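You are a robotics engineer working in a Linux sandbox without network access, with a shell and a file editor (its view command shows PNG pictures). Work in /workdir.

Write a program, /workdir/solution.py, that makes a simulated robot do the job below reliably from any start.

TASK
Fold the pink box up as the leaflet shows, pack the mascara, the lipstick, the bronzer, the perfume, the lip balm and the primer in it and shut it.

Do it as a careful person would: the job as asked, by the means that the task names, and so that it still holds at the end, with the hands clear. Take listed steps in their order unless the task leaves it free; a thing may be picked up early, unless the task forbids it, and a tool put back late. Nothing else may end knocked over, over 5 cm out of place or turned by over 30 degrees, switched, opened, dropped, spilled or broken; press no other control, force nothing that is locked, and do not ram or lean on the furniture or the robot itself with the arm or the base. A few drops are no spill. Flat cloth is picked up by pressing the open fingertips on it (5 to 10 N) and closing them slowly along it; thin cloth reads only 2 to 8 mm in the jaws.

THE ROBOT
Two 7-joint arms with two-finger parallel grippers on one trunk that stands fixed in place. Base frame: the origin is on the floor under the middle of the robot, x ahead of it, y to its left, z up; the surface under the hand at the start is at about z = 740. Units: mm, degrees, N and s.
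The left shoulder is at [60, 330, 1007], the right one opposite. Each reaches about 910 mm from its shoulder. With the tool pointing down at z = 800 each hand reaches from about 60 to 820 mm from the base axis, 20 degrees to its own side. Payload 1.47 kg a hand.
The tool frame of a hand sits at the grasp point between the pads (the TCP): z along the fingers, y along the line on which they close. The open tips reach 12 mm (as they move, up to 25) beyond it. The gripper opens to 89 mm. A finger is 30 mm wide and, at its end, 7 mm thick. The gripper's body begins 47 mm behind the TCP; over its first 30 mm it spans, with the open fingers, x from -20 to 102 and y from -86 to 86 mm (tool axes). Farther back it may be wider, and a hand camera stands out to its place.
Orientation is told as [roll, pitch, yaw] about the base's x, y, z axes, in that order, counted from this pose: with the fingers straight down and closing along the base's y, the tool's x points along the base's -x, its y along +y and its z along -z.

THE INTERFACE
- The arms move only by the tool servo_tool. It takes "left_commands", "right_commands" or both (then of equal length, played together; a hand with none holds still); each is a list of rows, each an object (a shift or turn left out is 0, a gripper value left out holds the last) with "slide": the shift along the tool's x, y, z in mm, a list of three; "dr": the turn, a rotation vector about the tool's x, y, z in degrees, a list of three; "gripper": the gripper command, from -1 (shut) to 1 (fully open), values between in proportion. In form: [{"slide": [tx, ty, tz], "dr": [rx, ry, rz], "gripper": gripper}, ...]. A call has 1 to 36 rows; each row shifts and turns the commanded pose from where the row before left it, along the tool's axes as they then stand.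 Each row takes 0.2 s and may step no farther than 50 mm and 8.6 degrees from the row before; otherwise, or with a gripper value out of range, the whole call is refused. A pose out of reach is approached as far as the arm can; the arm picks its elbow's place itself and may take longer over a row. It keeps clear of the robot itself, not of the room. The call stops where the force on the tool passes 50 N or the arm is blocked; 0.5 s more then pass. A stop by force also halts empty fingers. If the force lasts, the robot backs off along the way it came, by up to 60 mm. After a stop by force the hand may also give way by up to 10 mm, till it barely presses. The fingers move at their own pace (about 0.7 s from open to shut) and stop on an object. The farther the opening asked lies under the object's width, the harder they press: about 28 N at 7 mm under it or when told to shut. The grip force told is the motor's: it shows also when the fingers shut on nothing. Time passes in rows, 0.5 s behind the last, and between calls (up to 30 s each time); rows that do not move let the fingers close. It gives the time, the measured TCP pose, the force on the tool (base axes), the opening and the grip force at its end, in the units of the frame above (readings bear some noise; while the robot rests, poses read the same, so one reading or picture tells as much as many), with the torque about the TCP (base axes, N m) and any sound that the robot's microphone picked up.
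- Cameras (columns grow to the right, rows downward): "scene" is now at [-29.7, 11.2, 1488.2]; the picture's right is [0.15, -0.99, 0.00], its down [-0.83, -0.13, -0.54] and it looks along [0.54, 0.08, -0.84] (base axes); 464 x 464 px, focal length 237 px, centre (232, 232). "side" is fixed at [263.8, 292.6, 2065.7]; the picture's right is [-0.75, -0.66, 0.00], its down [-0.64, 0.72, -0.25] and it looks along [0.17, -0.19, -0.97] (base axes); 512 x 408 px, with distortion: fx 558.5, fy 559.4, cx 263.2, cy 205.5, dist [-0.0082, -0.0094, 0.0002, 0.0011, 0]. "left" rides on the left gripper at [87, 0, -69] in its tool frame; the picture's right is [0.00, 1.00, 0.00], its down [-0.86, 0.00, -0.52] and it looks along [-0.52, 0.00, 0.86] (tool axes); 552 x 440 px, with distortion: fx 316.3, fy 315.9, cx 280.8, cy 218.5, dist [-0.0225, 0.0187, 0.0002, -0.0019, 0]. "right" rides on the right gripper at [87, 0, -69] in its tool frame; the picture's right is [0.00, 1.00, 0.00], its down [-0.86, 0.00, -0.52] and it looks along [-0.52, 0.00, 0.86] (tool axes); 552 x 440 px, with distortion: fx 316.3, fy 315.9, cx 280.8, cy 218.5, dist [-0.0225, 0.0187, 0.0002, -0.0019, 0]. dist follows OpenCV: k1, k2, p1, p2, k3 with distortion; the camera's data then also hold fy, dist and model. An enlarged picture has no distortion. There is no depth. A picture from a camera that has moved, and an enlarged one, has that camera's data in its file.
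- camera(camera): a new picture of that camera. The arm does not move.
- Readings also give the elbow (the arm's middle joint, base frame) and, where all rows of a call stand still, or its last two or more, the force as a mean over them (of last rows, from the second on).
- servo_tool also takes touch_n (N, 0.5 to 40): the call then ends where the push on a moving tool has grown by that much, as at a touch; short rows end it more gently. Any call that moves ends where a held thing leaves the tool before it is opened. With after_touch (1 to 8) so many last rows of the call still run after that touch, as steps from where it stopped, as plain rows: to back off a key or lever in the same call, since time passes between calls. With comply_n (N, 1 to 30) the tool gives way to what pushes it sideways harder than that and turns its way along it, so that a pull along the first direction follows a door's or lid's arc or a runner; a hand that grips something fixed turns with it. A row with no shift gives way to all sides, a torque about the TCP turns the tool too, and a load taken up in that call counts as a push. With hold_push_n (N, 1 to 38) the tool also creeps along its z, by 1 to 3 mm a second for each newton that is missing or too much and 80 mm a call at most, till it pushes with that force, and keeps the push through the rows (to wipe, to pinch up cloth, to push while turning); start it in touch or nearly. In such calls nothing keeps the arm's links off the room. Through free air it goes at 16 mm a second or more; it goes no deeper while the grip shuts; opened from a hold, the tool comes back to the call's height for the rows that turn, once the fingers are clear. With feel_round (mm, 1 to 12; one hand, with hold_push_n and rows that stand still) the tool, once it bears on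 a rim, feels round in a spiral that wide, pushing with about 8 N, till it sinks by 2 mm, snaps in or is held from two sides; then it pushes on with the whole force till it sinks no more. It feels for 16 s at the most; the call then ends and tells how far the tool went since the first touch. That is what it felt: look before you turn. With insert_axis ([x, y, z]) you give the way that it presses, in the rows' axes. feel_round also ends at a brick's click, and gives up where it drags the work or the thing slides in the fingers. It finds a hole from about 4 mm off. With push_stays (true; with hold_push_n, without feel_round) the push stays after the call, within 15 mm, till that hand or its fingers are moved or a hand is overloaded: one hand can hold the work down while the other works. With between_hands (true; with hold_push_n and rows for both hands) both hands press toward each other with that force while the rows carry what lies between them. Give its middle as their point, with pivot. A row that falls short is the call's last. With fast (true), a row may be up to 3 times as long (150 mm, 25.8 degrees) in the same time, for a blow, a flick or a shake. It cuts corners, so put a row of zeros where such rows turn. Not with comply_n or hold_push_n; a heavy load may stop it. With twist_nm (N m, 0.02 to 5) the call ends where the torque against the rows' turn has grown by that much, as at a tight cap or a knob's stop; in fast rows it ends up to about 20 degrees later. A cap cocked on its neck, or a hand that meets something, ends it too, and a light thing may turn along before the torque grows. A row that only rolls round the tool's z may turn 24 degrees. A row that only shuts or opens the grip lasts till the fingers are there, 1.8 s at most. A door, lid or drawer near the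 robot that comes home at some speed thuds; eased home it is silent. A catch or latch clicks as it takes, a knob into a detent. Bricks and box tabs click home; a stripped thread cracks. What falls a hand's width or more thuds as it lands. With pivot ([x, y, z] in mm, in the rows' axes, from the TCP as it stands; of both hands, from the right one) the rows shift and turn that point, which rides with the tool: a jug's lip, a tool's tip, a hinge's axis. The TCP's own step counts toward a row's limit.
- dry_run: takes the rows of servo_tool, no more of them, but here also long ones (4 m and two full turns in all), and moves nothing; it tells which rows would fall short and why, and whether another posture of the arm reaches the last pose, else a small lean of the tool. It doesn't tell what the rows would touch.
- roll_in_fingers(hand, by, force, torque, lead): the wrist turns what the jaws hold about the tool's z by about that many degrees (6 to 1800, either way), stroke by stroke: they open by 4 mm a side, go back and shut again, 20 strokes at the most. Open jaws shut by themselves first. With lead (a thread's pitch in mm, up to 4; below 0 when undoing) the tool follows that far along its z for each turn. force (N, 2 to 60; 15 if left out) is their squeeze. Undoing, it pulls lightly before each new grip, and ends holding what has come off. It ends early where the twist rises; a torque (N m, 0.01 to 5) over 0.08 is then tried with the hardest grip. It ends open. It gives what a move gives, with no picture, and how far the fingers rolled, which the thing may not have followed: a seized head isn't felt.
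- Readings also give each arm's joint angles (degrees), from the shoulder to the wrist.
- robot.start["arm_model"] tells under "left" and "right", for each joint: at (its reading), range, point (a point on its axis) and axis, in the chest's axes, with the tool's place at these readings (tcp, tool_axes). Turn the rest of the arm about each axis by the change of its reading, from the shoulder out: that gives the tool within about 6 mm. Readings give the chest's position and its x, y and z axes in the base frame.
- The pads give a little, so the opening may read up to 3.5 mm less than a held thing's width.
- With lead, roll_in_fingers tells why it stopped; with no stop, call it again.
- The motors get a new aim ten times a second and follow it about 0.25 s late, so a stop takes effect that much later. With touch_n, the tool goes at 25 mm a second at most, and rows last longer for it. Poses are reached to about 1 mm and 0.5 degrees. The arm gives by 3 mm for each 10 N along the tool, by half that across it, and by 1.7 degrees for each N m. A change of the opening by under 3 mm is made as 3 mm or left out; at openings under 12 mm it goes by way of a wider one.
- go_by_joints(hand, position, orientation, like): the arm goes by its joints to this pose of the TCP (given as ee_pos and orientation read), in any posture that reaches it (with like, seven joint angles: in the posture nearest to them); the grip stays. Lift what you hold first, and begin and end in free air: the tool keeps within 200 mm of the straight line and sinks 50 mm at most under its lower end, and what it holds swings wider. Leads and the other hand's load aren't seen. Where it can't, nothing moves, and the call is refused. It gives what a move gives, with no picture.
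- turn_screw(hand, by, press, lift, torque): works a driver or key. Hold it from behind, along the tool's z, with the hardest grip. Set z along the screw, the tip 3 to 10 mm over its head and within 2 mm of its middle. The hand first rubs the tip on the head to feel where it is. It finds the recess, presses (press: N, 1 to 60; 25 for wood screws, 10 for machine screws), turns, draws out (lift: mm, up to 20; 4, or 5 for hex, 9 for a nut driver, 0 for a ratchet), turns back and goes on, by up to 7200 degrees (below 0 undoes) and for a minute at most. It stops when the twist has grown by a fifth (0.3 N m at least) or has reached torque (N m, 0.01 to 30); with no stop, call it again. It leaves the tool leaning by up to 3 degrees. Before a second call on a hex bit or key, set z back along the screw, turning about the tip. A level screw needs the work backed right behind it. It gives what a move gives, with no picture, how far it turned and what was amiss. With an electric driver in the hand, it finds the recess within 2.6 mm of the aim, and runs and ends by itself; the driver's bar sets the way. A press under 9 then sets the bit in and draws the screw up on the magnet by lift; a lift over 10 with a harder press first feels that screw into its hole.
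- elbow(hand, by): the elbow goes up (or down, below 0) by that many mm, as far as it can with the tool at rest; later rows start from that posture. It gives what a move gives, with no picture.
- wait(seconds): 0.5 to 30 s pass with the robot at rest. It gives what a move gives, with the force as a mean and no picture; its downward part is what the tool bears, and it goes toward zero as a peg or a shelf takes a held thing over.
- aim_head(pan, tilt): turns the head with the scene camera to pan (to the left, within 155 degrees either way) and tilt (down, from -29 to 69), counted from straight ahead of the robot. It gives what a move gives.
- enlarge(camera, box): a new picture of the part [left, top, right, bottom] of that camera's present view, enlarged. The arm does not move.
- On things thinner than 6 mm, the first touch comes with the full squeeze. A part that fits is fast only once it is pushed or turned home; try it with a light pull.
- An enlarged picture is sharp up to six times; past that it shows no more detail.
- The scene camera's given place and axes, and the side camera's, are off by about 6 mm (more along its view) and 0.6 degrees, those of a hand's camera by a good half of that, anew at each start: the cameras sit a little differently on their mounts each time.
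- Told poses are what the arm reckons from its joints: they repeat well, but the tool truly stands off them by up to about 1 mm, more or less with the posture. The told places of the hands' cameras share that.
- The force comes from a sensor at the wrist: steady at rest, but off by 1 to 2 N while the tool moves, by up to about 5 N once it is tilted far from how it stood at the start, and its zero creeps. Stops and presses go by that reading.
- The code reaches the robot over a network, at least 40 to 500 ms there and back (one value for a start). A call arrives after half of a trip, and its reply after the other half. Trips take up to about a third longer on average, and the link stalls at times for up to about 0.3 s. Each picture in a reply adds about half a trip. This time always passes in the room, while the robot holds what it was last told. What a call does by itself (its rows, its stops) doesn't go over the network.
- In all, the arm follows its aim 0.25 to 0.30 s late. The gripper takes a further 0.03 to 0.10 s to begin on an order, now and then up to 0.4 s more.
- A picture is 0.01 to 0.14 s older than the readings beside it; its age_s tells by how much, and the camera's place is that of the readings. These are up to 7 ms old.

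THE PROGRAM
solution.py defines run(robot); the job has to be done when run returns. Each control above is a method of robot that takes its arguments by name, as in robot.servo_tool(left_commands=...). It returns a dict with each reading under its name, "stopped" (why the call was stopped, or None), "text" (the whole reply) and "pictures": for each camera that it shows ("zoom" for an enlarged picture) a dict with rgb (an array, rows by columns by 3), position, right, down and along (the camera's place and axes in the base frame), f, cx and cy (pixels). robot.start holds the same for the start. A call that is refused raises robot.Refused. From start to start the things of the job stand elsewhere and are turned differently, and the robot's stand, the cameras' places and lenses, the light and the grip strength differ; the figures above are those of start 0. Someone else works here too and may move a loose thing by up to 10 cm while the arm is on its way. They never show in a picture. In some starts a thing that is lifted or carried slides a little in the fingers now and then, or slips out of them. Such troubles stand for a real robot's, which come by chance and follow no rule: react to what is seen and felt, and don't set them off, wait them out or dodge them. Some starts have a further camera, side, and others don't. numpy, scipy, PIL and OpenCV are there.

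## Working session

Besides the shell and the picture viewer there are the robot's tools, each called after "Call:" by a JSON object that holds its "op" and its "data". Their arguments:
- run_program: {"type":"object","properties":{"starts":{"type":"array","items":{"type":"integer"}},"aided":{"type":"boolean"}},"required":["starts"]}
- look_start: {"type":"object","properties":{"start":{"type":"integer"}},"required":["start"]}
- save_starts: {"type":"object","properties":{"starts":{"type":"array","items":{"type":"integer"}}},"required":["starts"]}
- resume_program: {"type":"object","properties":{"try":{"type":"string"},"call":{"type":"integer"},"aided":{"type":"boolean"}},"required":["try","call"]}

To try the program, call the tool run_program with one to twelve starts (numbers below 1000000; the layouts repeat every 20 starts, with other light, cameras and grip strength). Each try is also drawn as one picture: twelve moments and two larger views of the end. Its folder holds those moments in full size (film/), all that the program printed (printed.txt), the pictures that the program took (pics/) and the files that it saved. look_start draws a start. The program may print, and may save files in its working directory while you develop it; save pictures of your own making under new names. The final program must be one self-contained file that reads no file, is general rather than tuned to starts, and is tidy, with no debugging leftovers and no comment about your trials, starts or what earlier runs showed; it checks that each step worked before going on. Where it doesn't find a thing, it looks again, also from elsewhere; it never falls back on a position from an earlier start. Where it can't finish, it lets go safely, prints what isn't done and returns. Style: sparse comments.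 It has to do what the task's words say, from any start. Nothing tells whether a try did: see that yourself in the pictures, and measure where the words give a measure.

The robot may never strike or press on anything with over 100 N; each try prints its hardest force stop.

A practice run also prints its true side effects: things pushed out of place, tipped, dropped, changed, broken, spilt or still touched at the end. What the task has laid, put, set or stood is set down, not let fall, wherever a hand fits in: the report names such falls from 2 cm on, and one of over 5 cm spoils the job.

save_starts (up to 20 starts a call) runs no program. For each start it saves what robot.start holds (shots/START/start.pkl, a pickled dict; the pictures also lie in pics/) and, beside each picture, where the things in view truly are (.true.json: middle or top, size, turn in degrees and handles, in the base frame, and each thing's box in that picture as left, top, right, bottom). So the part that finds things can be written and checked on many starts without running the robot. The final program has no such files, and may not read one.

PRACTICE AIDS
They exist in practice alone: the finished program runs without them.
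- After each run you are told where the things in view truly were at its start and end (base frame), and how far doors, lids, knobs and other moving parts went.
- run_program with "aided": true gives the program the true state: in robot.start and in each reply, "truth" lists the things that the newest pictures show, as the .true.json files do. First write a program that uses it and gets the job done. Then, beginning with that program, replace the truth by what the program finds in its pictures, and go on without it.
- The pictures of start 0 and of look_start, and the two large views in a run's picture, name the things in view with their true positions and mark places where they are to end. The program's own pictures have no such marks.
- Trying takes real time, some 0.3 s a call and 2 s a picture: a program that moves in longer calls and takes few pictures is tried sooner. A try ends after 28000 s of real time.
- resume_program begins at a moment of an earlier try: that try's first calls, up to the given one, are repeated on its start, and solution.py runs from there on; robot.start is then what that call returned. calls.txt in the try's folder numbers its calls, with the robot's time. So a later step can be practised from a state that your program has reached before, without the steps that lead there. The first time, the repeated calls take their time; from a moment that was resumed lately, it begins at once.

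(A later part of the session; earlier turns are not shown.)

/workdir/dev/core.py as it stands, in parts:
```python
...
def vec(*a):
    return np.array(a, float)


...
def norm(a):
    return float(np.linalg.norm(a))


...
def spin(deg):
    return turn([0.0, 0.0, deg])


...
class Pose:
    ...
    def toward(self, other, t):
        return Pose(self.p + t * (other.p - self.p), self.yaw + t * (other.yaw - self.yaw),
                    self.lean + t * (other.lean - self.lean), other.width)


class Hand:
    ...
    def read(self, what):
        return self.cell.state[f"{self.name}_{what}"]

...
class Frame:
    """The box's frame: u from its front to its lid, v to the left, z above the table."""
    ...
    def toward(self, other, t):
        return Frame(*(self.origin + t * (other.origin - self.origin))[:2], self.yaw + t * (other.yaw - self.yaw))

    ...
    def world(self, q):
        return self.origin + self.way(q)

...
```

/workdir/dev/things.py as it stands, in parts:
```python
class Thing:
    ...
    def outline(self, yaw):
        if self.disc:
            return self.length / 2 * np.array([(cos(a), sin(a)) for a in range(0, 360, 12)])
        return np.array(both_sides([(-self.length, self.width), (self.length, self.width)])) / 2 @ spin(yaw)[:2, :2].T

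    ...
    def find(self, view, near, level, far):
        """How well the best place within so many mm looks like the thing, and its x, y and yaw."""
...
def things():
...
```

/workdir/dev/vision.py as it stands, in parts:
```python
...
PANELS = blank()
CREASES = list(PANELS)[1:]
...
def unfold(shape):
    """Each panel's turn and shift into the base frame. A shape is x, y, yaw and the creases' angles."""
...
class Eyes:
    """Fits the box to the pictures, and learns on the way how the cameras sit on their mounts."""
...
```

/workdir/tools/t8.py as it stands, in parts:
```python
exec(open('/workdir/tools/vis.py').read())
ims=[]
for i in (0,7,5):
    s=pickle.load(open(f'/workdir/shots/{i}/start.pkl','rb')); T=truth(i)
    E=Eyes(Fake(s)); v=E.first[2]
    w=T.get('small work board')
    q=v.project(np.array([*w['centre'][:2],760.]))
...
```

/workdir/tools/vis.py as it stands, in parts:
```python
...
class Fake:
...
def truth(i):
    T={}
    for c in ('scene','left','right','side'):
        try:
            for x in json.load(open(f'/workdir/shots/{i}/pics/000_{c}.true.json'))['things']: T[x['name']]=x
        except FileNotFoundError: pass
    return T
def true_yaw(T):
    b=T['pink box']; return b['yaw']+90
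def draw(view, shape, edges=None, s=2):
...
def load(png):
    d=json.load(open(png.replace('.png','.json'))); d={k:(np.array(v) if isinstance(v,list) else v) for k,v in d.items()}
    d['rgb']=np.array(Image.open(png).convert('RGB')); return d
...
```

```bash
cd /workdir && for r in 032_start12 040_start0 041_start0 042_start0 043_start0 044_start0; do echo "=== $r"; awk '/^def run/{p=1} p' runs/$r/solution.py; done; for r in 041 042 043; do echo == $r; cat runs/${r}_start0/log.txt | cut -c1-230 | tail -32; done
```

```text
=== 032_start12
def run(robot):
    job = Job(robot); retruth(job)
    L, R = job.left, job.right
    b = job.box
    x = max(450, b.origin[0] - 85)
    job.slide([Frame(b.origin[0], max(b.origin[1], 200) , b.yaw).toward(b, 0.3), Frame(x, 220, 0)])
    job.travel(L, job.box.pose((0, 190, 130), 270, 0))
    retruth(job)
    job.hold(R, 0, -70, -270); retruth(job)
    job.crease(L, (0, 101), (0, 1), 43.0, 270, 150)
    job.fold_ear(1, 1, 140); job.fold_ear(1, -1, 140)
    job.travel(L, job.box.pose((0, 150, 22), 270, 0), 75)
    for v in (120, 115, 110):
        L.move(job.box.pose((0, v, 22), 270, 0), step=4); show(job, L); peek(job, 'pushed %d' % v, (0, 100, 10))
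        L.move(job.box.pose((0, 150, 22), 270, 0), step=8); peek(job, 'free', (0, 100, 10))
=== 040_start0
def run(robot):
    job = resume(robot, Frame(451.2, 217.8, 0), 'right', 0, 0)
    L, R = job.left, job.right
    job.let_go_wall() if 0 else None
    job.raise_front(); retruth(job)
    job.roll_front()
=== 041_start0
def run(robot):
    job = resume(robot, Frame(447, 214, 3), 'right', 86, 0)
    L, R = job.left, job.right
    retruth(job)
    show(job, L, 'start', 1); show(job, R, 'holder')
    for i in range(3):
        L.shift(job.box.way((-3, 0, 0)), step=3.0); job.follow(); show(job, L, 'push', 1); peek(job, 'push', cam='left')
        log(job.cell.state['text'][-200:].replace('\n', ' | ')) if i == 0 else None
    peek(job, 'zoom', (-60, 0, 20), 40, cam='side')
    peek(job, 'r', cam='right')
=== 042_start0
def run(robot):
    job = resume(robot, Frame(442, 215, 5), 'right', 86, 0)
    L, R = job.left, job.right
    for i in range(4):
        L.shift(job.box.way((-3, 0, -1)), step=3.0); job.follow(); show(job, L, 'push', 1); show(job, R, 'holder'); peek(job, 'push', cam='left')
    L.shift(job.box.way((10, 0, 0)), step=3.0); job.follow(); show(job, L, 'back', 1); peek(job, 'back', cam='left')
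=== 043_start0
def run(robot):
    job = resume(robot, Frame(439, 216, 6), 'right', 86, 0)
    L, R = job.left, job.right
    retruth(job)
    L.sync()
    L.shift(job.box.way((10, 6, 0)), step=5.0)
    L.shift(70 * UP, step=10)
    peek(job, 'free', cam='left')
    job.travel(L, job.box.pose((-68.5, 55, 54), 180), 70)
    peek(job, 'above', cam='left')
    for f in (5, 10, 20, 30):
        L.press(-UP, f, 10, 0, 3.3); show(job, L, 'top'); peek(job, 'top', cam='left')
    L.shift(15 * UP, step=5)
    peek(job, 'free', cam='left')
    peek(job, 'zoom', (-60, 0, 20), 40, cam='scene')
=== 044_start0
def run(robot):
    job = resume(robot, Frame(448, 219, 1), 'right', 0, 0)
    L, R = job.left, job.right
    job.let_go()
    job.travel(L, job.box.pose((190, 190, 120), 270))
    retruth(job)
    log('lean', job.lean(R, 190, -70))
    job.hold(R, 190, -70, -270, lean=job.lean(R, 190, -70))
    job.crease(L, (190, 97), (0, 1), 33, 270, 180)
    job.let_go(); job.park(R)
    retruth(job)
    job.hold(L, 190, 66, 270)
    job.crease(R, (190, -97), (0, -1), 33, -270, 180, lean=job.lean(R, 190, -80))
    retruth(job)
== 041
RESUME yaws 181.3004363351928 -178.69633472948652
FRAME (array([447., 214.]), 3.0) -> [447. 214.] 3.3 fwall=89 innerwall=97 Lfear=90 Lside=90 Rbear=89 Rfear=90 Rside=89 walltop=74
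start l tip [-43.8  17.7  12.6] F [8.5 4.1 3.6] w 86.9 2.0
holder r tip [  14.2 -100.9   11.4] F [-1.6 -5.6 30.9] w 4.1 24.9
push l tip [-45.2  17.4  12.8] F [9.9 3.  2. ] w 86.9 1.8
SEE push t=238 fwall=89 innerwall=100 Lfear=90 Lside=90 Rbear=89 Rfear=90 Rside=89 walltop=72 [([446.0, 215.0, 741.0], -86.0, 0)]
oints allow a turn about the tool's z of: [230.0, -160.0] | chest position: [-0.3, -0.1, 1007.2] | chest axes: [[1.0, 0.0, 0.0003], [0.0, 1.0, 0.0002], [-0.0003, -0.0002, 1.0]] | head pan, tilt: [8.8, 57.0]
push l tip [-47.   17.2  12.8] F [11.   2.8  1. ] w 86.4 1.4
SEE push t=239 fwall=89 innerwall=102 Lfear=90 Lside=90 Rbear=89 Rfear=90 Rside=89 walltop=71 [([444.0, 215.0, 741.0], -86.0, 0)]
push l tip [-49.6  16.4  12.6] F [9.8 3.3 1.8] w 86.4 2.1
SEE push t=240 fwall=90 innerwall=106 Lfear=90 Lside=90 Rbear=89 Rfear=90 Rside=89 walltop=70 [([442.0, 215.0, 741.0], -85.0, 0)]
SEE zoom t=240 fwall=90 innerwall=106 Lfear=90 Lside=90 Rbear=89 Rfear=90 Rside=89 walltop=70 [([442.0, 215.0, 741.0], -85.0, 0)]
SEE r t=240 fwall=90 innerwall=106 Lfear=90 Lside=90 Rbear=89 Rfear=90 Rside=89 walltop=70 [([442.0, 215.0, 741.0], -85.0, 0)]
== 042
RESUME yaws 181.59947639630656 -178.49694561643403
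push l tip [-47.3  17.5  12.8] F [10.7  3.5  4.3] w 86.9 1.9
holder r tip [  14.2 -101.5   11.2] F [-3.7 -4.5 31.6] w 4.8 26.2
SEE push t=241 fwall=90 innerwall=107 Lfear=90 Lside=90 Rbear=89 Rfear=90 Rside=89 walltop=70 [([441.0, 215.0, 741.0], -85.0, 0)]
push l tip [-48.5  16.9  12.7] F [12.5  3.5  5.9] w 87.1 3.5
holder r tip [  14.2 -101.5   11.2] F [-4.1 -4.7 31.5] w 5.3 26.5
SEE push t=242 fwall=90 innerwall=108 Lfear=90 Lside=90 Rbear=89 Rfear=90 Rside=89 walltop=70 [([440.0, 215.0, 741.0], -84.0, 0)]
push l tip [-50.6  16.1  12.4] F [13.7  1.3  5. ] w 87.6 4.6
holder r tip [  14.2 -101.5   11.2] F [-4.6 -3.7 31.2] w 5.5 26.1
SEE push t=243 fwall=90 innerwall=110 Lfear=90 Lside=91 Rbear=89 Rfear=90 Rside=89 walltop=70 [([438.0, 215.0, 741.0], -84.0, 0)]
push l tip [-51.4  15.4  12.3] F [15.3  1.9  7.7] w 87.6 4.6
holder r tip [  14.2 -101.5   11.2] F [-4.6 -3.5 31.2] w 5.5 26.0
SEE push t=244 fwall=90 innerwall=110 Lfear=90 Lside=91 Rbear=89 Rfear=90 Rside=89 walltop=70 [([438.0, 215.0, 741.0], -83.0, 0)]
   # stopped in row 4 (left hand): the held thing left the tool; the commanded pose is now the measured one
back l tip [-48.6  17.5   7.6] F [-1.1  5.3  0.3] w 85.9 2.1
SEE back t=247 fwall=90 innerwall=108 Lfear=90 Lside=91 Rbear=89 Rfear=90 Rside=89 walltop=71 [([439.0, 216.0, 742.0], -84.0, 0)]
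== 043
RESUME yaws 181.39982546685331 -178.49685832998907
FRAME (array([439., 216.]), 6.0) -> [439. 216.] 5.8 fwall=90 innerwall=108 Lfear=90 Lside=91 Rbear=89 Rfear=90 Rside=89 walltop=71
SEE free t=250 fwall=90 innerwall=108 Lfear=90 Lside=90 Rbear=89 Rfear=90 Rside=88 walltop=71 [([446.0, 220.0, 741.0], -88.0, 0)]
SEE above t=253 fwall=90 innerwall=108 Lfear=90 Lside=89 Rbear=89 Rfear=90 Rside=88 walltop=71 [([447.0, 220.0, 741.0], -88.0, 0)]
top l tip [-68.4  54.5  47.5] F [-1.8  0.4  5.5] w 0.0 22.4
SEE top t=256 fwall=90 innerwall=108 Lfear=90 Lside=88 Rbear=89 Rfear=90 Rside=89 walltop=71 [([448.0, 220.0, 741.0], -89.0, 0)]
top l tip [-67.7  54.7  47.1] F [-2.1  1.3  9.9] w 0.0 21.9
SEE top t=259 fwall=91 innerwall=106 Lfear=90 Lside=88 Rbear=89 Rfear=90 Rside=89 walltop=73 [([448.0, 220.0, 741.0], -89.0, 0)]
   # heard: click, click
top l tip [-67.3  54.8  46.3] F [-5.7  2.9 19.2] w 0.0 21.4
SEE top t=261 fwall=91 innerwall=100 Lfear=90 Lside=89 Rbear=89 Rfear=90 Rside=89 walltop=79 [([448.0, 219.0, 741.0], -89.0, 0)]
top l tip [-66.6  54.4  45.5] F [-9.9  5.  30.5] w 0.0 21.6
SEE top t=263 fwall=91 innerwall=94 Lfear=90 Lside=89 Rbear=89 Rfear=90 Rside=89 walltop=85 [([448.0, 219.0, 741.0], -89.0, 0)]
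SEE free t=265 fwall=89 innerwall=94 Lfear=90 Lside=89 Rbear=89 Rfear=90 Rside=89 walltop=86 [([448.0, 219.0, 742.0], -89.0, 0)]
SEE zoom t=265 fwall=89 innerwall=94 Lfear=90 Lside=89 Rbear=89 Rfear=90 Rside=89 walltop=86 [([448.0, 219.0, 742.0], -89.0, 0)]
```

```bash
cd /workdir && for r in 040 044; do echo == $r; cat runs/${r}_start0/log.txt | cut -c1-200 | grep -v '^SEE over' | tail -36; done; echo; grep -v '^SEE [^F]' runs/059_start0/log.txt | cut -c1-160| tail -30; grep '^SEE' runs/059_start0/log.txt | cut -c1-220 | sed -n '1,6p;9,11p'
```

```text
== 040
RESUME yaws 270.0 -179.9952001666694
table l tip [-181.8  -40.3   -0.6] F [-0.1  0.2  2.7] w 0.0 22.6
edge l tip [-179.7  -40.    -0.5] F [-13.3  -1.1   6.7] w 0.0 21.9
felt 3.172641862800617
lifted l tip [-147.   -40.9   62.8] F [0.3 0.  0. ] w 0.0 22.3
table l tip [-182.6  -40.5   -0.5] F [-0.9  1.1  4.4] w 0.0 22.9
edge l tip [-179.2  -40.    -0.3] F [-14.7  -2.4   6.2] w 0.0 21.4
felt 2.70738020080654
lifted l tip [-149.4  -40.5   62.3] F [-6.3  1.1  2.9] w 0.0 22.3
up l tip [-130.8  -40.5   69.4] F [-4.5 -0.9  3.7] w 0.0 22.2
SEE up t=209 bwall=0 fwall=29 innerwall=14 Lfear=89 Rbear=89 Rfear=89 Rside=88 walltop=41 [([457.0, 219.0, 741.0], -91.0, 0)]
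SEE free t=211 bwall=0 fwall=12 innerwall=1 Rbear=89 Rfear=89 Rlidwing=0 Rside=88 walltop=18 [([457.0, 219.0, 741.0], -91.0, 0)]
FRAME (array([455. , 218.2]), -0.7) -> [457. 219.] -1.1 bwall=0 fwall=12 innerwall=1 Rbear=89 Rfear=89 Rlidwing=0 Rside=88 walltop=18
up l tip [-79.8  48.9  73.4] F [-1.9  1.1 -0.4] w 85.7 0.2
SEE up t=222 fwall=82 innerwall=6 Lfear=89 Lside=71 Rbear=89 Rfear=89 Rside=88 walltop=28 [([457.0, 219.0, 741.0], -91.0, 0)]
side l tip [-68.3  24.4  73.6] F [-5.5  9.2  1.3] w 87.6 4.7
SEE side t=223 fwall=91 innerwall=5 Lfear=90 Lside=90 Rbear=89 Rfear=90 Rside=88 walltop=29 [([457.0, 219.0, 742.0], -91.0, 0)]
55 l tip [-53.7  24.   68.7] F [-8.7  8.5  0.9] w 87.6 5.5
SEE 55 t=225 fwall=91 innerwall=11 Lfear=99 Lside=90 Rbear=89 Rfear=99 Rside=88 walltop=43 [([459.0, 218.0, 741.0], -92.0, 0)]
75 l tip [-31.5  19.9  58.3] F [-5.5  7.3  3.7] w 87.6 5.4
SEE 75 t=227 fwall=91 innerwall=11 Lfear=100 Lside=92 Rbear=89 Rfear=96 Rside=89 walltop=63 [([460.0, 218.0, 741.0], -92.0, 0)]
95 l tip [-22.2  17.5  44.9] F [-7.   7.5  8.7] w 87.6 7.7
SEE 95 t=228 fwall=90 innerwall=26 Lfear=100 Lside=92 Rbear=89 Rfear=90 Rside=89 walltop=69 [([460.0, 218.0, 741.0], -92.0, 0)]
120 l tip [-21.3  15.4  34.1] F [-2.4  6.  11.6] w 88.3 9.9
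SEE 120 t=230 fwall=90 innerwall=44 Lfear=90 Lside=92 Rbear=89 Rfear=90 Rside=89 walltop=71 [([460.0, 218.0, 741.0], -92.0, 0)]
150 l tip [-25.3  15.3  23. ] F [3.7 6.4 9. ] w 88.1 7.9
SEE 150 t=231 fwall=90 innerwall=62 Lfear=90 Lside=92 Rbear=89 Rfear=90 Rside=89 walltop=72 [([458.0, 217.0, 741.0], -91.0, 0)]
170 l tip [-36.3  16.   13.9] F [4.6 4.5 3.2] w 87.1 2.6
SEE 170 t=233 fwall=87 innerwall=82 Lfear=90 Lside=92 Rbear=89 Rfear=89 Rside=89 walltop=75 [([454.0, 216.0, 741.0], -89.0, 0)]
180 l tip [-40.6  15.8  13.2] F [6.8 5.6 0.2] w 86.4 1.0
SEE 180 t=234 fwall=88 innerwall=87 Lfear=90 Lside=92 Rbear=89 Rfear=89 Rside=89 walltop=75 [([450.0, 215.0, 741.0], -88.0, 0)]
   # stopped in row 2 (left hand): the held thing left the tool; the commanded pose is now the measured one
190 l tip [-48.6  14.1  12.6] F [8.5 4.2 3.3] w 86.9 2.9
SEE 190 t=237 fwall=89 innerwall=97 Lfear=90 Lside=90 Rbear=89 Rfear=90 Rside=89 walltop=74 [([447.0, 214.0, 741.0], -87.0, 0)]
== 044
RESUME yaws 185.89999999999998 -179.19424018392135
   # stopped in row 2 (right hand): the force on the tool passed its limit at 67 N (the readings are from after the stop); the commanded pose is now the measured one
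FRAME (array([448., 219.]), 1.0) -> [449. 218.] 0.7 bwall=0 fwall=89 innerwall=94 Llidwing=0 Rbear=89 Rfear=90 Rside=89 walltop=86
lean [-20.8   0. ]
hold r tip [189.1 -69.1   3.1] F [-4.1 -3.9 24.8] w 0.0 22.9
table l tip [191.  151.3   0. ] F [-2.5  0.3  4.4] w 0.0 22.3
edge l tip [191.2 148.5   0.3] F [-1.1 12.9  3.1] w 0.0 22.1
felt 3.03023065926385
lifted l tip [191.3 138.1  25.7] F [-2.8 12.8  6.2] w 0.0 21.6
over l tip [192.2 100.4  16. ] F [-1.   5.6  1.9] w 0.0 21.9
over 160 l tip [192.5  93.7  14.3] F [-0.3  3.8  2.6] w 0.0 22.2
over 170 l tip [192.4  91.3  10.1] F [-0.6  3.   3.4] w 0.0 22.5
over 180 l tip [192.2  90.4   6. ] F [-1.7  3.1  5.3] w 0.0 21.9
SEE free t=307 bwall=-0 Lbear=89 Llidwing=90 Lside=89 lid=0 lidflap=0 Rbear=89 Rlidwing=1 Rside=89 [([454.0, 222.0, 742.0], -90.0, 0)]
FRAME (array([453.4, 221.9]), 0.5) -> [451. 220.] 0.4 bwall=-0 Lbear=89 Llidwing=90 Lside=89 lid=0 lidflap=0 Rbear=89
hold l tip [189.7  65.8   2.4] F [-6.7  1.5 30.1] w 0.0 22.1
table r tip [ 191.7 -151.8    1.5] F [-1.5 -1.3  3.7] w 0.0 23.0
edge r tip [ 192.4 -146.2    1.7] F [ -3.3 -13.5   4.2] w 0.0 22.1
felt 0.7392784187560437
lifted r tip [ 193.3 -133.8   27.4] F [ -1.2 -11.6   5.2] w 0.0 22.8
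over r tip [193.4 -97.1  16.4] F [ 1.1 -5.5  1.3] w 0.0 23.3
over 160 r tip [193.2 -89.8  15. ] F [ 0.7 -3.6  2. ] w 0.0 22.6
over 170 r tip [193.2 -87.7  10.4] F [-0.2 -3.7  2.9] w 0.0 22.5
over 180 r tip [193.3 -86.3   6.8] F [ 0.6 -2.9  4.2] w 0.0 23.1
SEE free t=352 bwall=-0 Lbear=89 Llidwing=90 lid=0 lidflap=0 Rbear=89 Rlidwing=90 Rside=89 [([455.0, 221.0, 742.0], -89.0, 0)]
FRAME (array([453.8, 220.2]), 0.5) -> [455. 221.] 0.7 bwall=-0 Lbear=89 Llidwing=90 lid=0 lidflap=0 Rbear=89 Rlidwing=90 Rside=89

stopped in row 12 (right hand): the force on the tool changed by as much as was asked; the commanded pose now lies on the row's line, as far along as the tool g
down [ 0.6  0.7 -0. ] [-0.2  0.5  0.9]
lip balm grip 36.0 27.6
None
stopped in row 12 (right hand): the force on the tool changed by as much as was asked; the commanded pose now lies on the row's line, as far along as the tool g
down [ 0.1  1.1 -0.3] [0.1 0.1 0.3]
primer grip 34.1 22.3
None
stopped in row 12 (right hand): the force on the tool changed by as much as was asked; the commanded pose now lies on the row's line, as far along as the tool g
down [ 1.4  1.  -0.7] [-0.1 -0.1  1.1]
FRAME (array([393., 218.]), 1.8) -> [394. 219.] 1.5 bwall=31 Lbear=89 Llidwing=90 lid=-0 lidflap=46 Rbear=89 Rlidwing=90
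up l tip [ 62.3  10.8 151.8] F [1.2 0.5 0.6] w 0.0 21.9
lid l tip [ 25.5  10.4 139.7] F [ 1.8 -0.3  0.6] w 0.0 22.3
lid l tip [  5.2  10.8 108.3] F [0.5 0.1 1.9] w 0.0 21.8
spun l tip [-5.9  9.5 81. ] F [ 0.6 -0.8  0.9] w 0.0 22.6
open l tip [77.4 10.3 46.7] F [-0.1 -0.1  1.2] w 88.8 0.3
straddle l tip [74.4  9.9 37.5] F [ 1.3 -0.   0.4] w 85.9 0.4
flap 60 back [74.  10.  37.2] corner [-71.8 -10.   76.3] FL [ 0.1  0.2 -0.7] FR [-0.5 -0.5  0.8]
flap 80 back [75.1 10.1 37.4] corner [-67.1  -9.8  70.7] FL [ 2.2  0.1 -1.4] FR [-2.2  0.8  0.5]
flap 95 back [75.6 10.1 37.4] corner [-62.5 -10.2  68.1] FL [ 3.7  0.2 -2. ] FR [-3.8 -0.2  1.1]
in back [76.8 10.3 37.2] corner [-55.7  -9.9  67.9] FL [ 5.5  0.5 -3. ] FR [-5.3 -0.3  1.6]
down 163 back [76.1 10.2 37.1] corner [-55.7  -9.9  63.1] FL [ 5.9  0.6 -2.3] FR [-5.3 -0.1  1.3]
down 166 back [76.  10.  37.1] corner [-56.2  -9.7  57.2] FL [ 5.9  0.2 -0.6] FR [-5.5  0.3  0.8]
down 169 back [76.   9.7 37.8] corner [-56.1 -10.1  51.6] FL [ 5.5 -0.2 -0.6] FR [-4.7  0.5 -0.2]
172 back [76.7  9.4 39.4] corner [-56.1 -10.6  50.9] FL [4.9 0.7 3.7] FR [-5.   0.1 -0.3]
   # stopped in row 5 (left hand): the held thing left the tool; the commanded pose is now the measured one
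R off back [73.3  8.8 37.4] corner [-106.1  -11.2   76.1] FL [-0.2  0.3  0.2] FR [ 0.2  0.1 -0.5]
lid 176 back [76.   9.5 37.4] corner [-106.2  -11.    75.9] FL [-0.8  0.4  1.8] FR [ 0.3  0.  -0.4]
lid 180 back [75.9  9.7 38.1] corner [-106.3  -11.    75.9] FL [0.5 0.1 2.4] FR [ 0.2  0.4 -0.3]
lid 183 back [76.2 10.  37.8] corner [-106.2  -11.1   75.9] FL [ 0.  -0.7  3. ] FR [ 0.4  0.2 -0.5]
SEE up t=604 fwall=89 innerwall=94 Llidwing=90 lid=12 lidflap=48 Rlidwing=90 Rside=89 walltop=85 [([392.0, 219.0, 742.0], -89.0, 0)]
SEE lid t=606 fwall=89 innerwall=94 Llidwing=90 lid=31 lidflap=48 Rlidwing=90 Rside=89 walltop=85 [([392.0, 219.0, 742.0], -89.0, 1)]
SEE lid t=608 bwall=91 fwall=89 innerwall=94 Llidwing=90 lid=51 lidflap=48 Rlidwing=90 walltop=85 [([392.0, 219.0, 741.0], -89.0, 0)]
SEE spun t=614 bwall=91 fwall=89 innerwall=94 Llidwing=90 lid=64 lidflap=48 Rlidwing=90 walltop=85 [([392.0, 219.0, 741.0], -89.0, 0)]
SEE open t=616 bwall=91 fwall=89 innerwall=94 Lbear=90 lid=62 lidflap=48 Rbear=90 walltop=85 [([376.0, 219.0, 741.0], -88.0, 0)]
SEE straddle t=618 bwall=91 fwall=89 innerwall=94 Lbear=90 lid=62 lidflap=48 Rbear=90 walltop=85 [([375.0, 219.0, 741.0], -88.0, 0)]
SEE flap 95 t=624 bwall=88 fwall=89 innerwall=94 Lbear=89 Llidwing=90 lid=75 lidflap=76 walltop=85 [([396.0, 220.0, 741.0], -87.0, 0)]
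SEE in t=626 bwall=86 fwall=89 innerwall=94 Lbear=89 Llidwing=90 lid=76 lidflap=93 walltop=85 [([396.0, 220.0, 742.0], -87.0, 0)]
SEE down 163 t=627 bwall=87 fwall=89 innerwall=94 Lbear=89 Llidwing=90 lid=77 lidflap=97 walltop=85 [([396.0, 220.0, 742.0], -88.0, 0)]
```

```bash
cd /workdir && cat > tools/t9.py <<'E'
exec(open('/workdir/tools/vis.py').read())
def pts(x,y,yaw):
    out=[]
    for n,(R,t) in unfold(vec(x,y,yaw,*[0]*len(CREASES))).items():
        o=np.array([(*p,0) for p in PANELS[n][3]])@R.T+t
        out.append((o[:,None]+np.linspace(0,1,12)[:,None]*(np.roll(o,-1,0)-o)[:,None]).reshape(-1,3))
    return np.vstack(out)[:,:2]
for i in range(20):
    s=pickle.load(open(f'/workdir/shots/{i}/start.pkl','rb')); T=truth(i)
    E=Eyes(Fake(s)); b=T['pink box']; B=Frame(*b['centre'][:2],b['yaw']+90)
    board,items=things()
    sc,at=max([board.find(v,vec(500,-120),0,200) for v in (E.first[0],E.first[2])],key=lambda x:x[0])
    w=T.get('small work board')
    if w: at=vec(*w['centre'][:2],w['yaw']+90)
    edge=(board.outline(at[2])+at[:2])[:,1].max()
    G=Frame(455,max(222,edge+184),0)
    def clear(F):
        p=abs((pts(*F.origin[:2],F.yaw)-at[:2])@spin(at[2])[:2,:2])-(125,100)
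        return np.min(np.linalg.norm(np.maximum(p,0),axis=1)+np.minimum(p.max(1),0))
    def far(F): return norm(F.world((0,-120))[:2]-(60,-330))
    res=[]
    mid=B.toward(G,0.3); mid.origin[1]=B.origin[1]+0.7*(G.origin[1]-B.origin[1])
    for way in ([B,G],[B,mid,G]):
        Fs=[a.toward(c,t) for a,c in zip(way,way[1:]) for t in np.linspace(0,1,12)]
        res.append('%.0f/%.0f'%(min(map(clear,Fs)),max(map(far,Fs))))
    print(i,b['centre'][:2],B.yaw,'edge %.0f'%edge,'c0 %.0f'%clear(B),res,'minx %.0f'%pts(*B.origin[:2],B.yaw)[:,0].min(),'items',[int(norm(vec(*T[t.name]['centre'][:2])-(60,-330))) for t in items if t.name in T])
E
python3 tools/t9.py
```

```text
0 [430.0, 180.0] -1.0 edge 25 c0 12 ['12/585', '12/585'] minx 265 items [511, 576, 472, 520, 433, 396]
1 [435.0, 164.0] -2.0 edge 9 c0 8 ['8/585', '8/585'] minx 269 items [512, 584, 455, 544, 449, 397]
2 [483.0, 103.0] -3.0 edge -44 c0 4 ['4/585', '4/585'] minx 316 items [538, 613, 465, 589, 490, 428]
3 [484.0, 175.0] 10.0 edge 23 c0 12 ['12/590', '12/600'] minx 309 items [496, 570, 435, 535, 438, 382]
4 [521.0, 93.0] -17.0 edge -54 c0 4 ['4/585', '4/585'] minx 340 items [478, 550, 417, 516, 418, 363]
5 [494.0, 175.0] 17.0 edge 17 c0 22 ['22/610', '22/614'] minx 313 items [472, 402, 565, 383, 480, 551]
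6 [509.0, 135.0] -9.0 edge -36 c0 36 ['36/585', '36/585'] minx 335 items [497, 480, 564, 391, 426, 487]
7 [481.0, 167.0] -2.0 edge 27 c0 1 ['1/585', '1/585'] minx 315 items [478, 547, 430, 500, 407, 362]
8 [489.0, 184.0] 15.0 edge -16 c0 46 ['46/608', '46/611'] minx 309 items [468, 536, 419, 491, 397, 352]
9 [542.0, 125.0] -12.0 edge -43 c0 8 ['8/585', '8/596'] minx 365 items [443, 366, 524, 407, 498, 552]
10 [473.0, 173.0] -10.0 edge 7 c0 15 ['15/585', '15/585'] minx 298 items [422, 460, 356, 533, 493, 445]
11 [528.0, 175.0] -14.0 edge 22 c0 23 ['23/586', '23/598'] minx 349 items [552, 616, 514, 559, 473, 437]
12 [556.0, 193.0] 1.0 edge 32 c0 17 ['17/641', '17/641'] minx 391 items [558, 585, 578, 496, 462, 481]
13 [443.0, 120.0] -2.0 edge -30 c0 8 ['8/585', '8/585'] minx 277 items [391, 349, 476, 279, 353, 425]
14 [494.0, 153.0] 26.0 edge -10 c0 26 ['26/614', '26/621'] minx 308 items [536, 613, 456, 600, 502, 434]
15 [480.0, 175.0] 3.0 edge 28 c0 7 ['7/585', '7/590'] minx 313 items [499, 489, 560, 397, 422, 478]
16 [431.0, 193.0] -11.0 edge 20 c0 25 ['25/585', '25/585'] minx 255 items [510, 486, 582, 401, 446, 511]
17 [495.0, 188.0] -16.0 edge 11 c0 60 ['60/585', '60/585'] minx 314 items [479, 542, 445, 483, 399, 366]
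18 [549.0, 172.0] -19.0 edge 5 c0 41 ['41/594', '41/604'] minx 366 items [556, 621, 512, 568, 479, 440]
19 [455.0, 162.0] 32.0 edge 4 c0 4 ['4/602', '4/611'] minx 268 items [458, 474, 414, 560, 544, 510]
```

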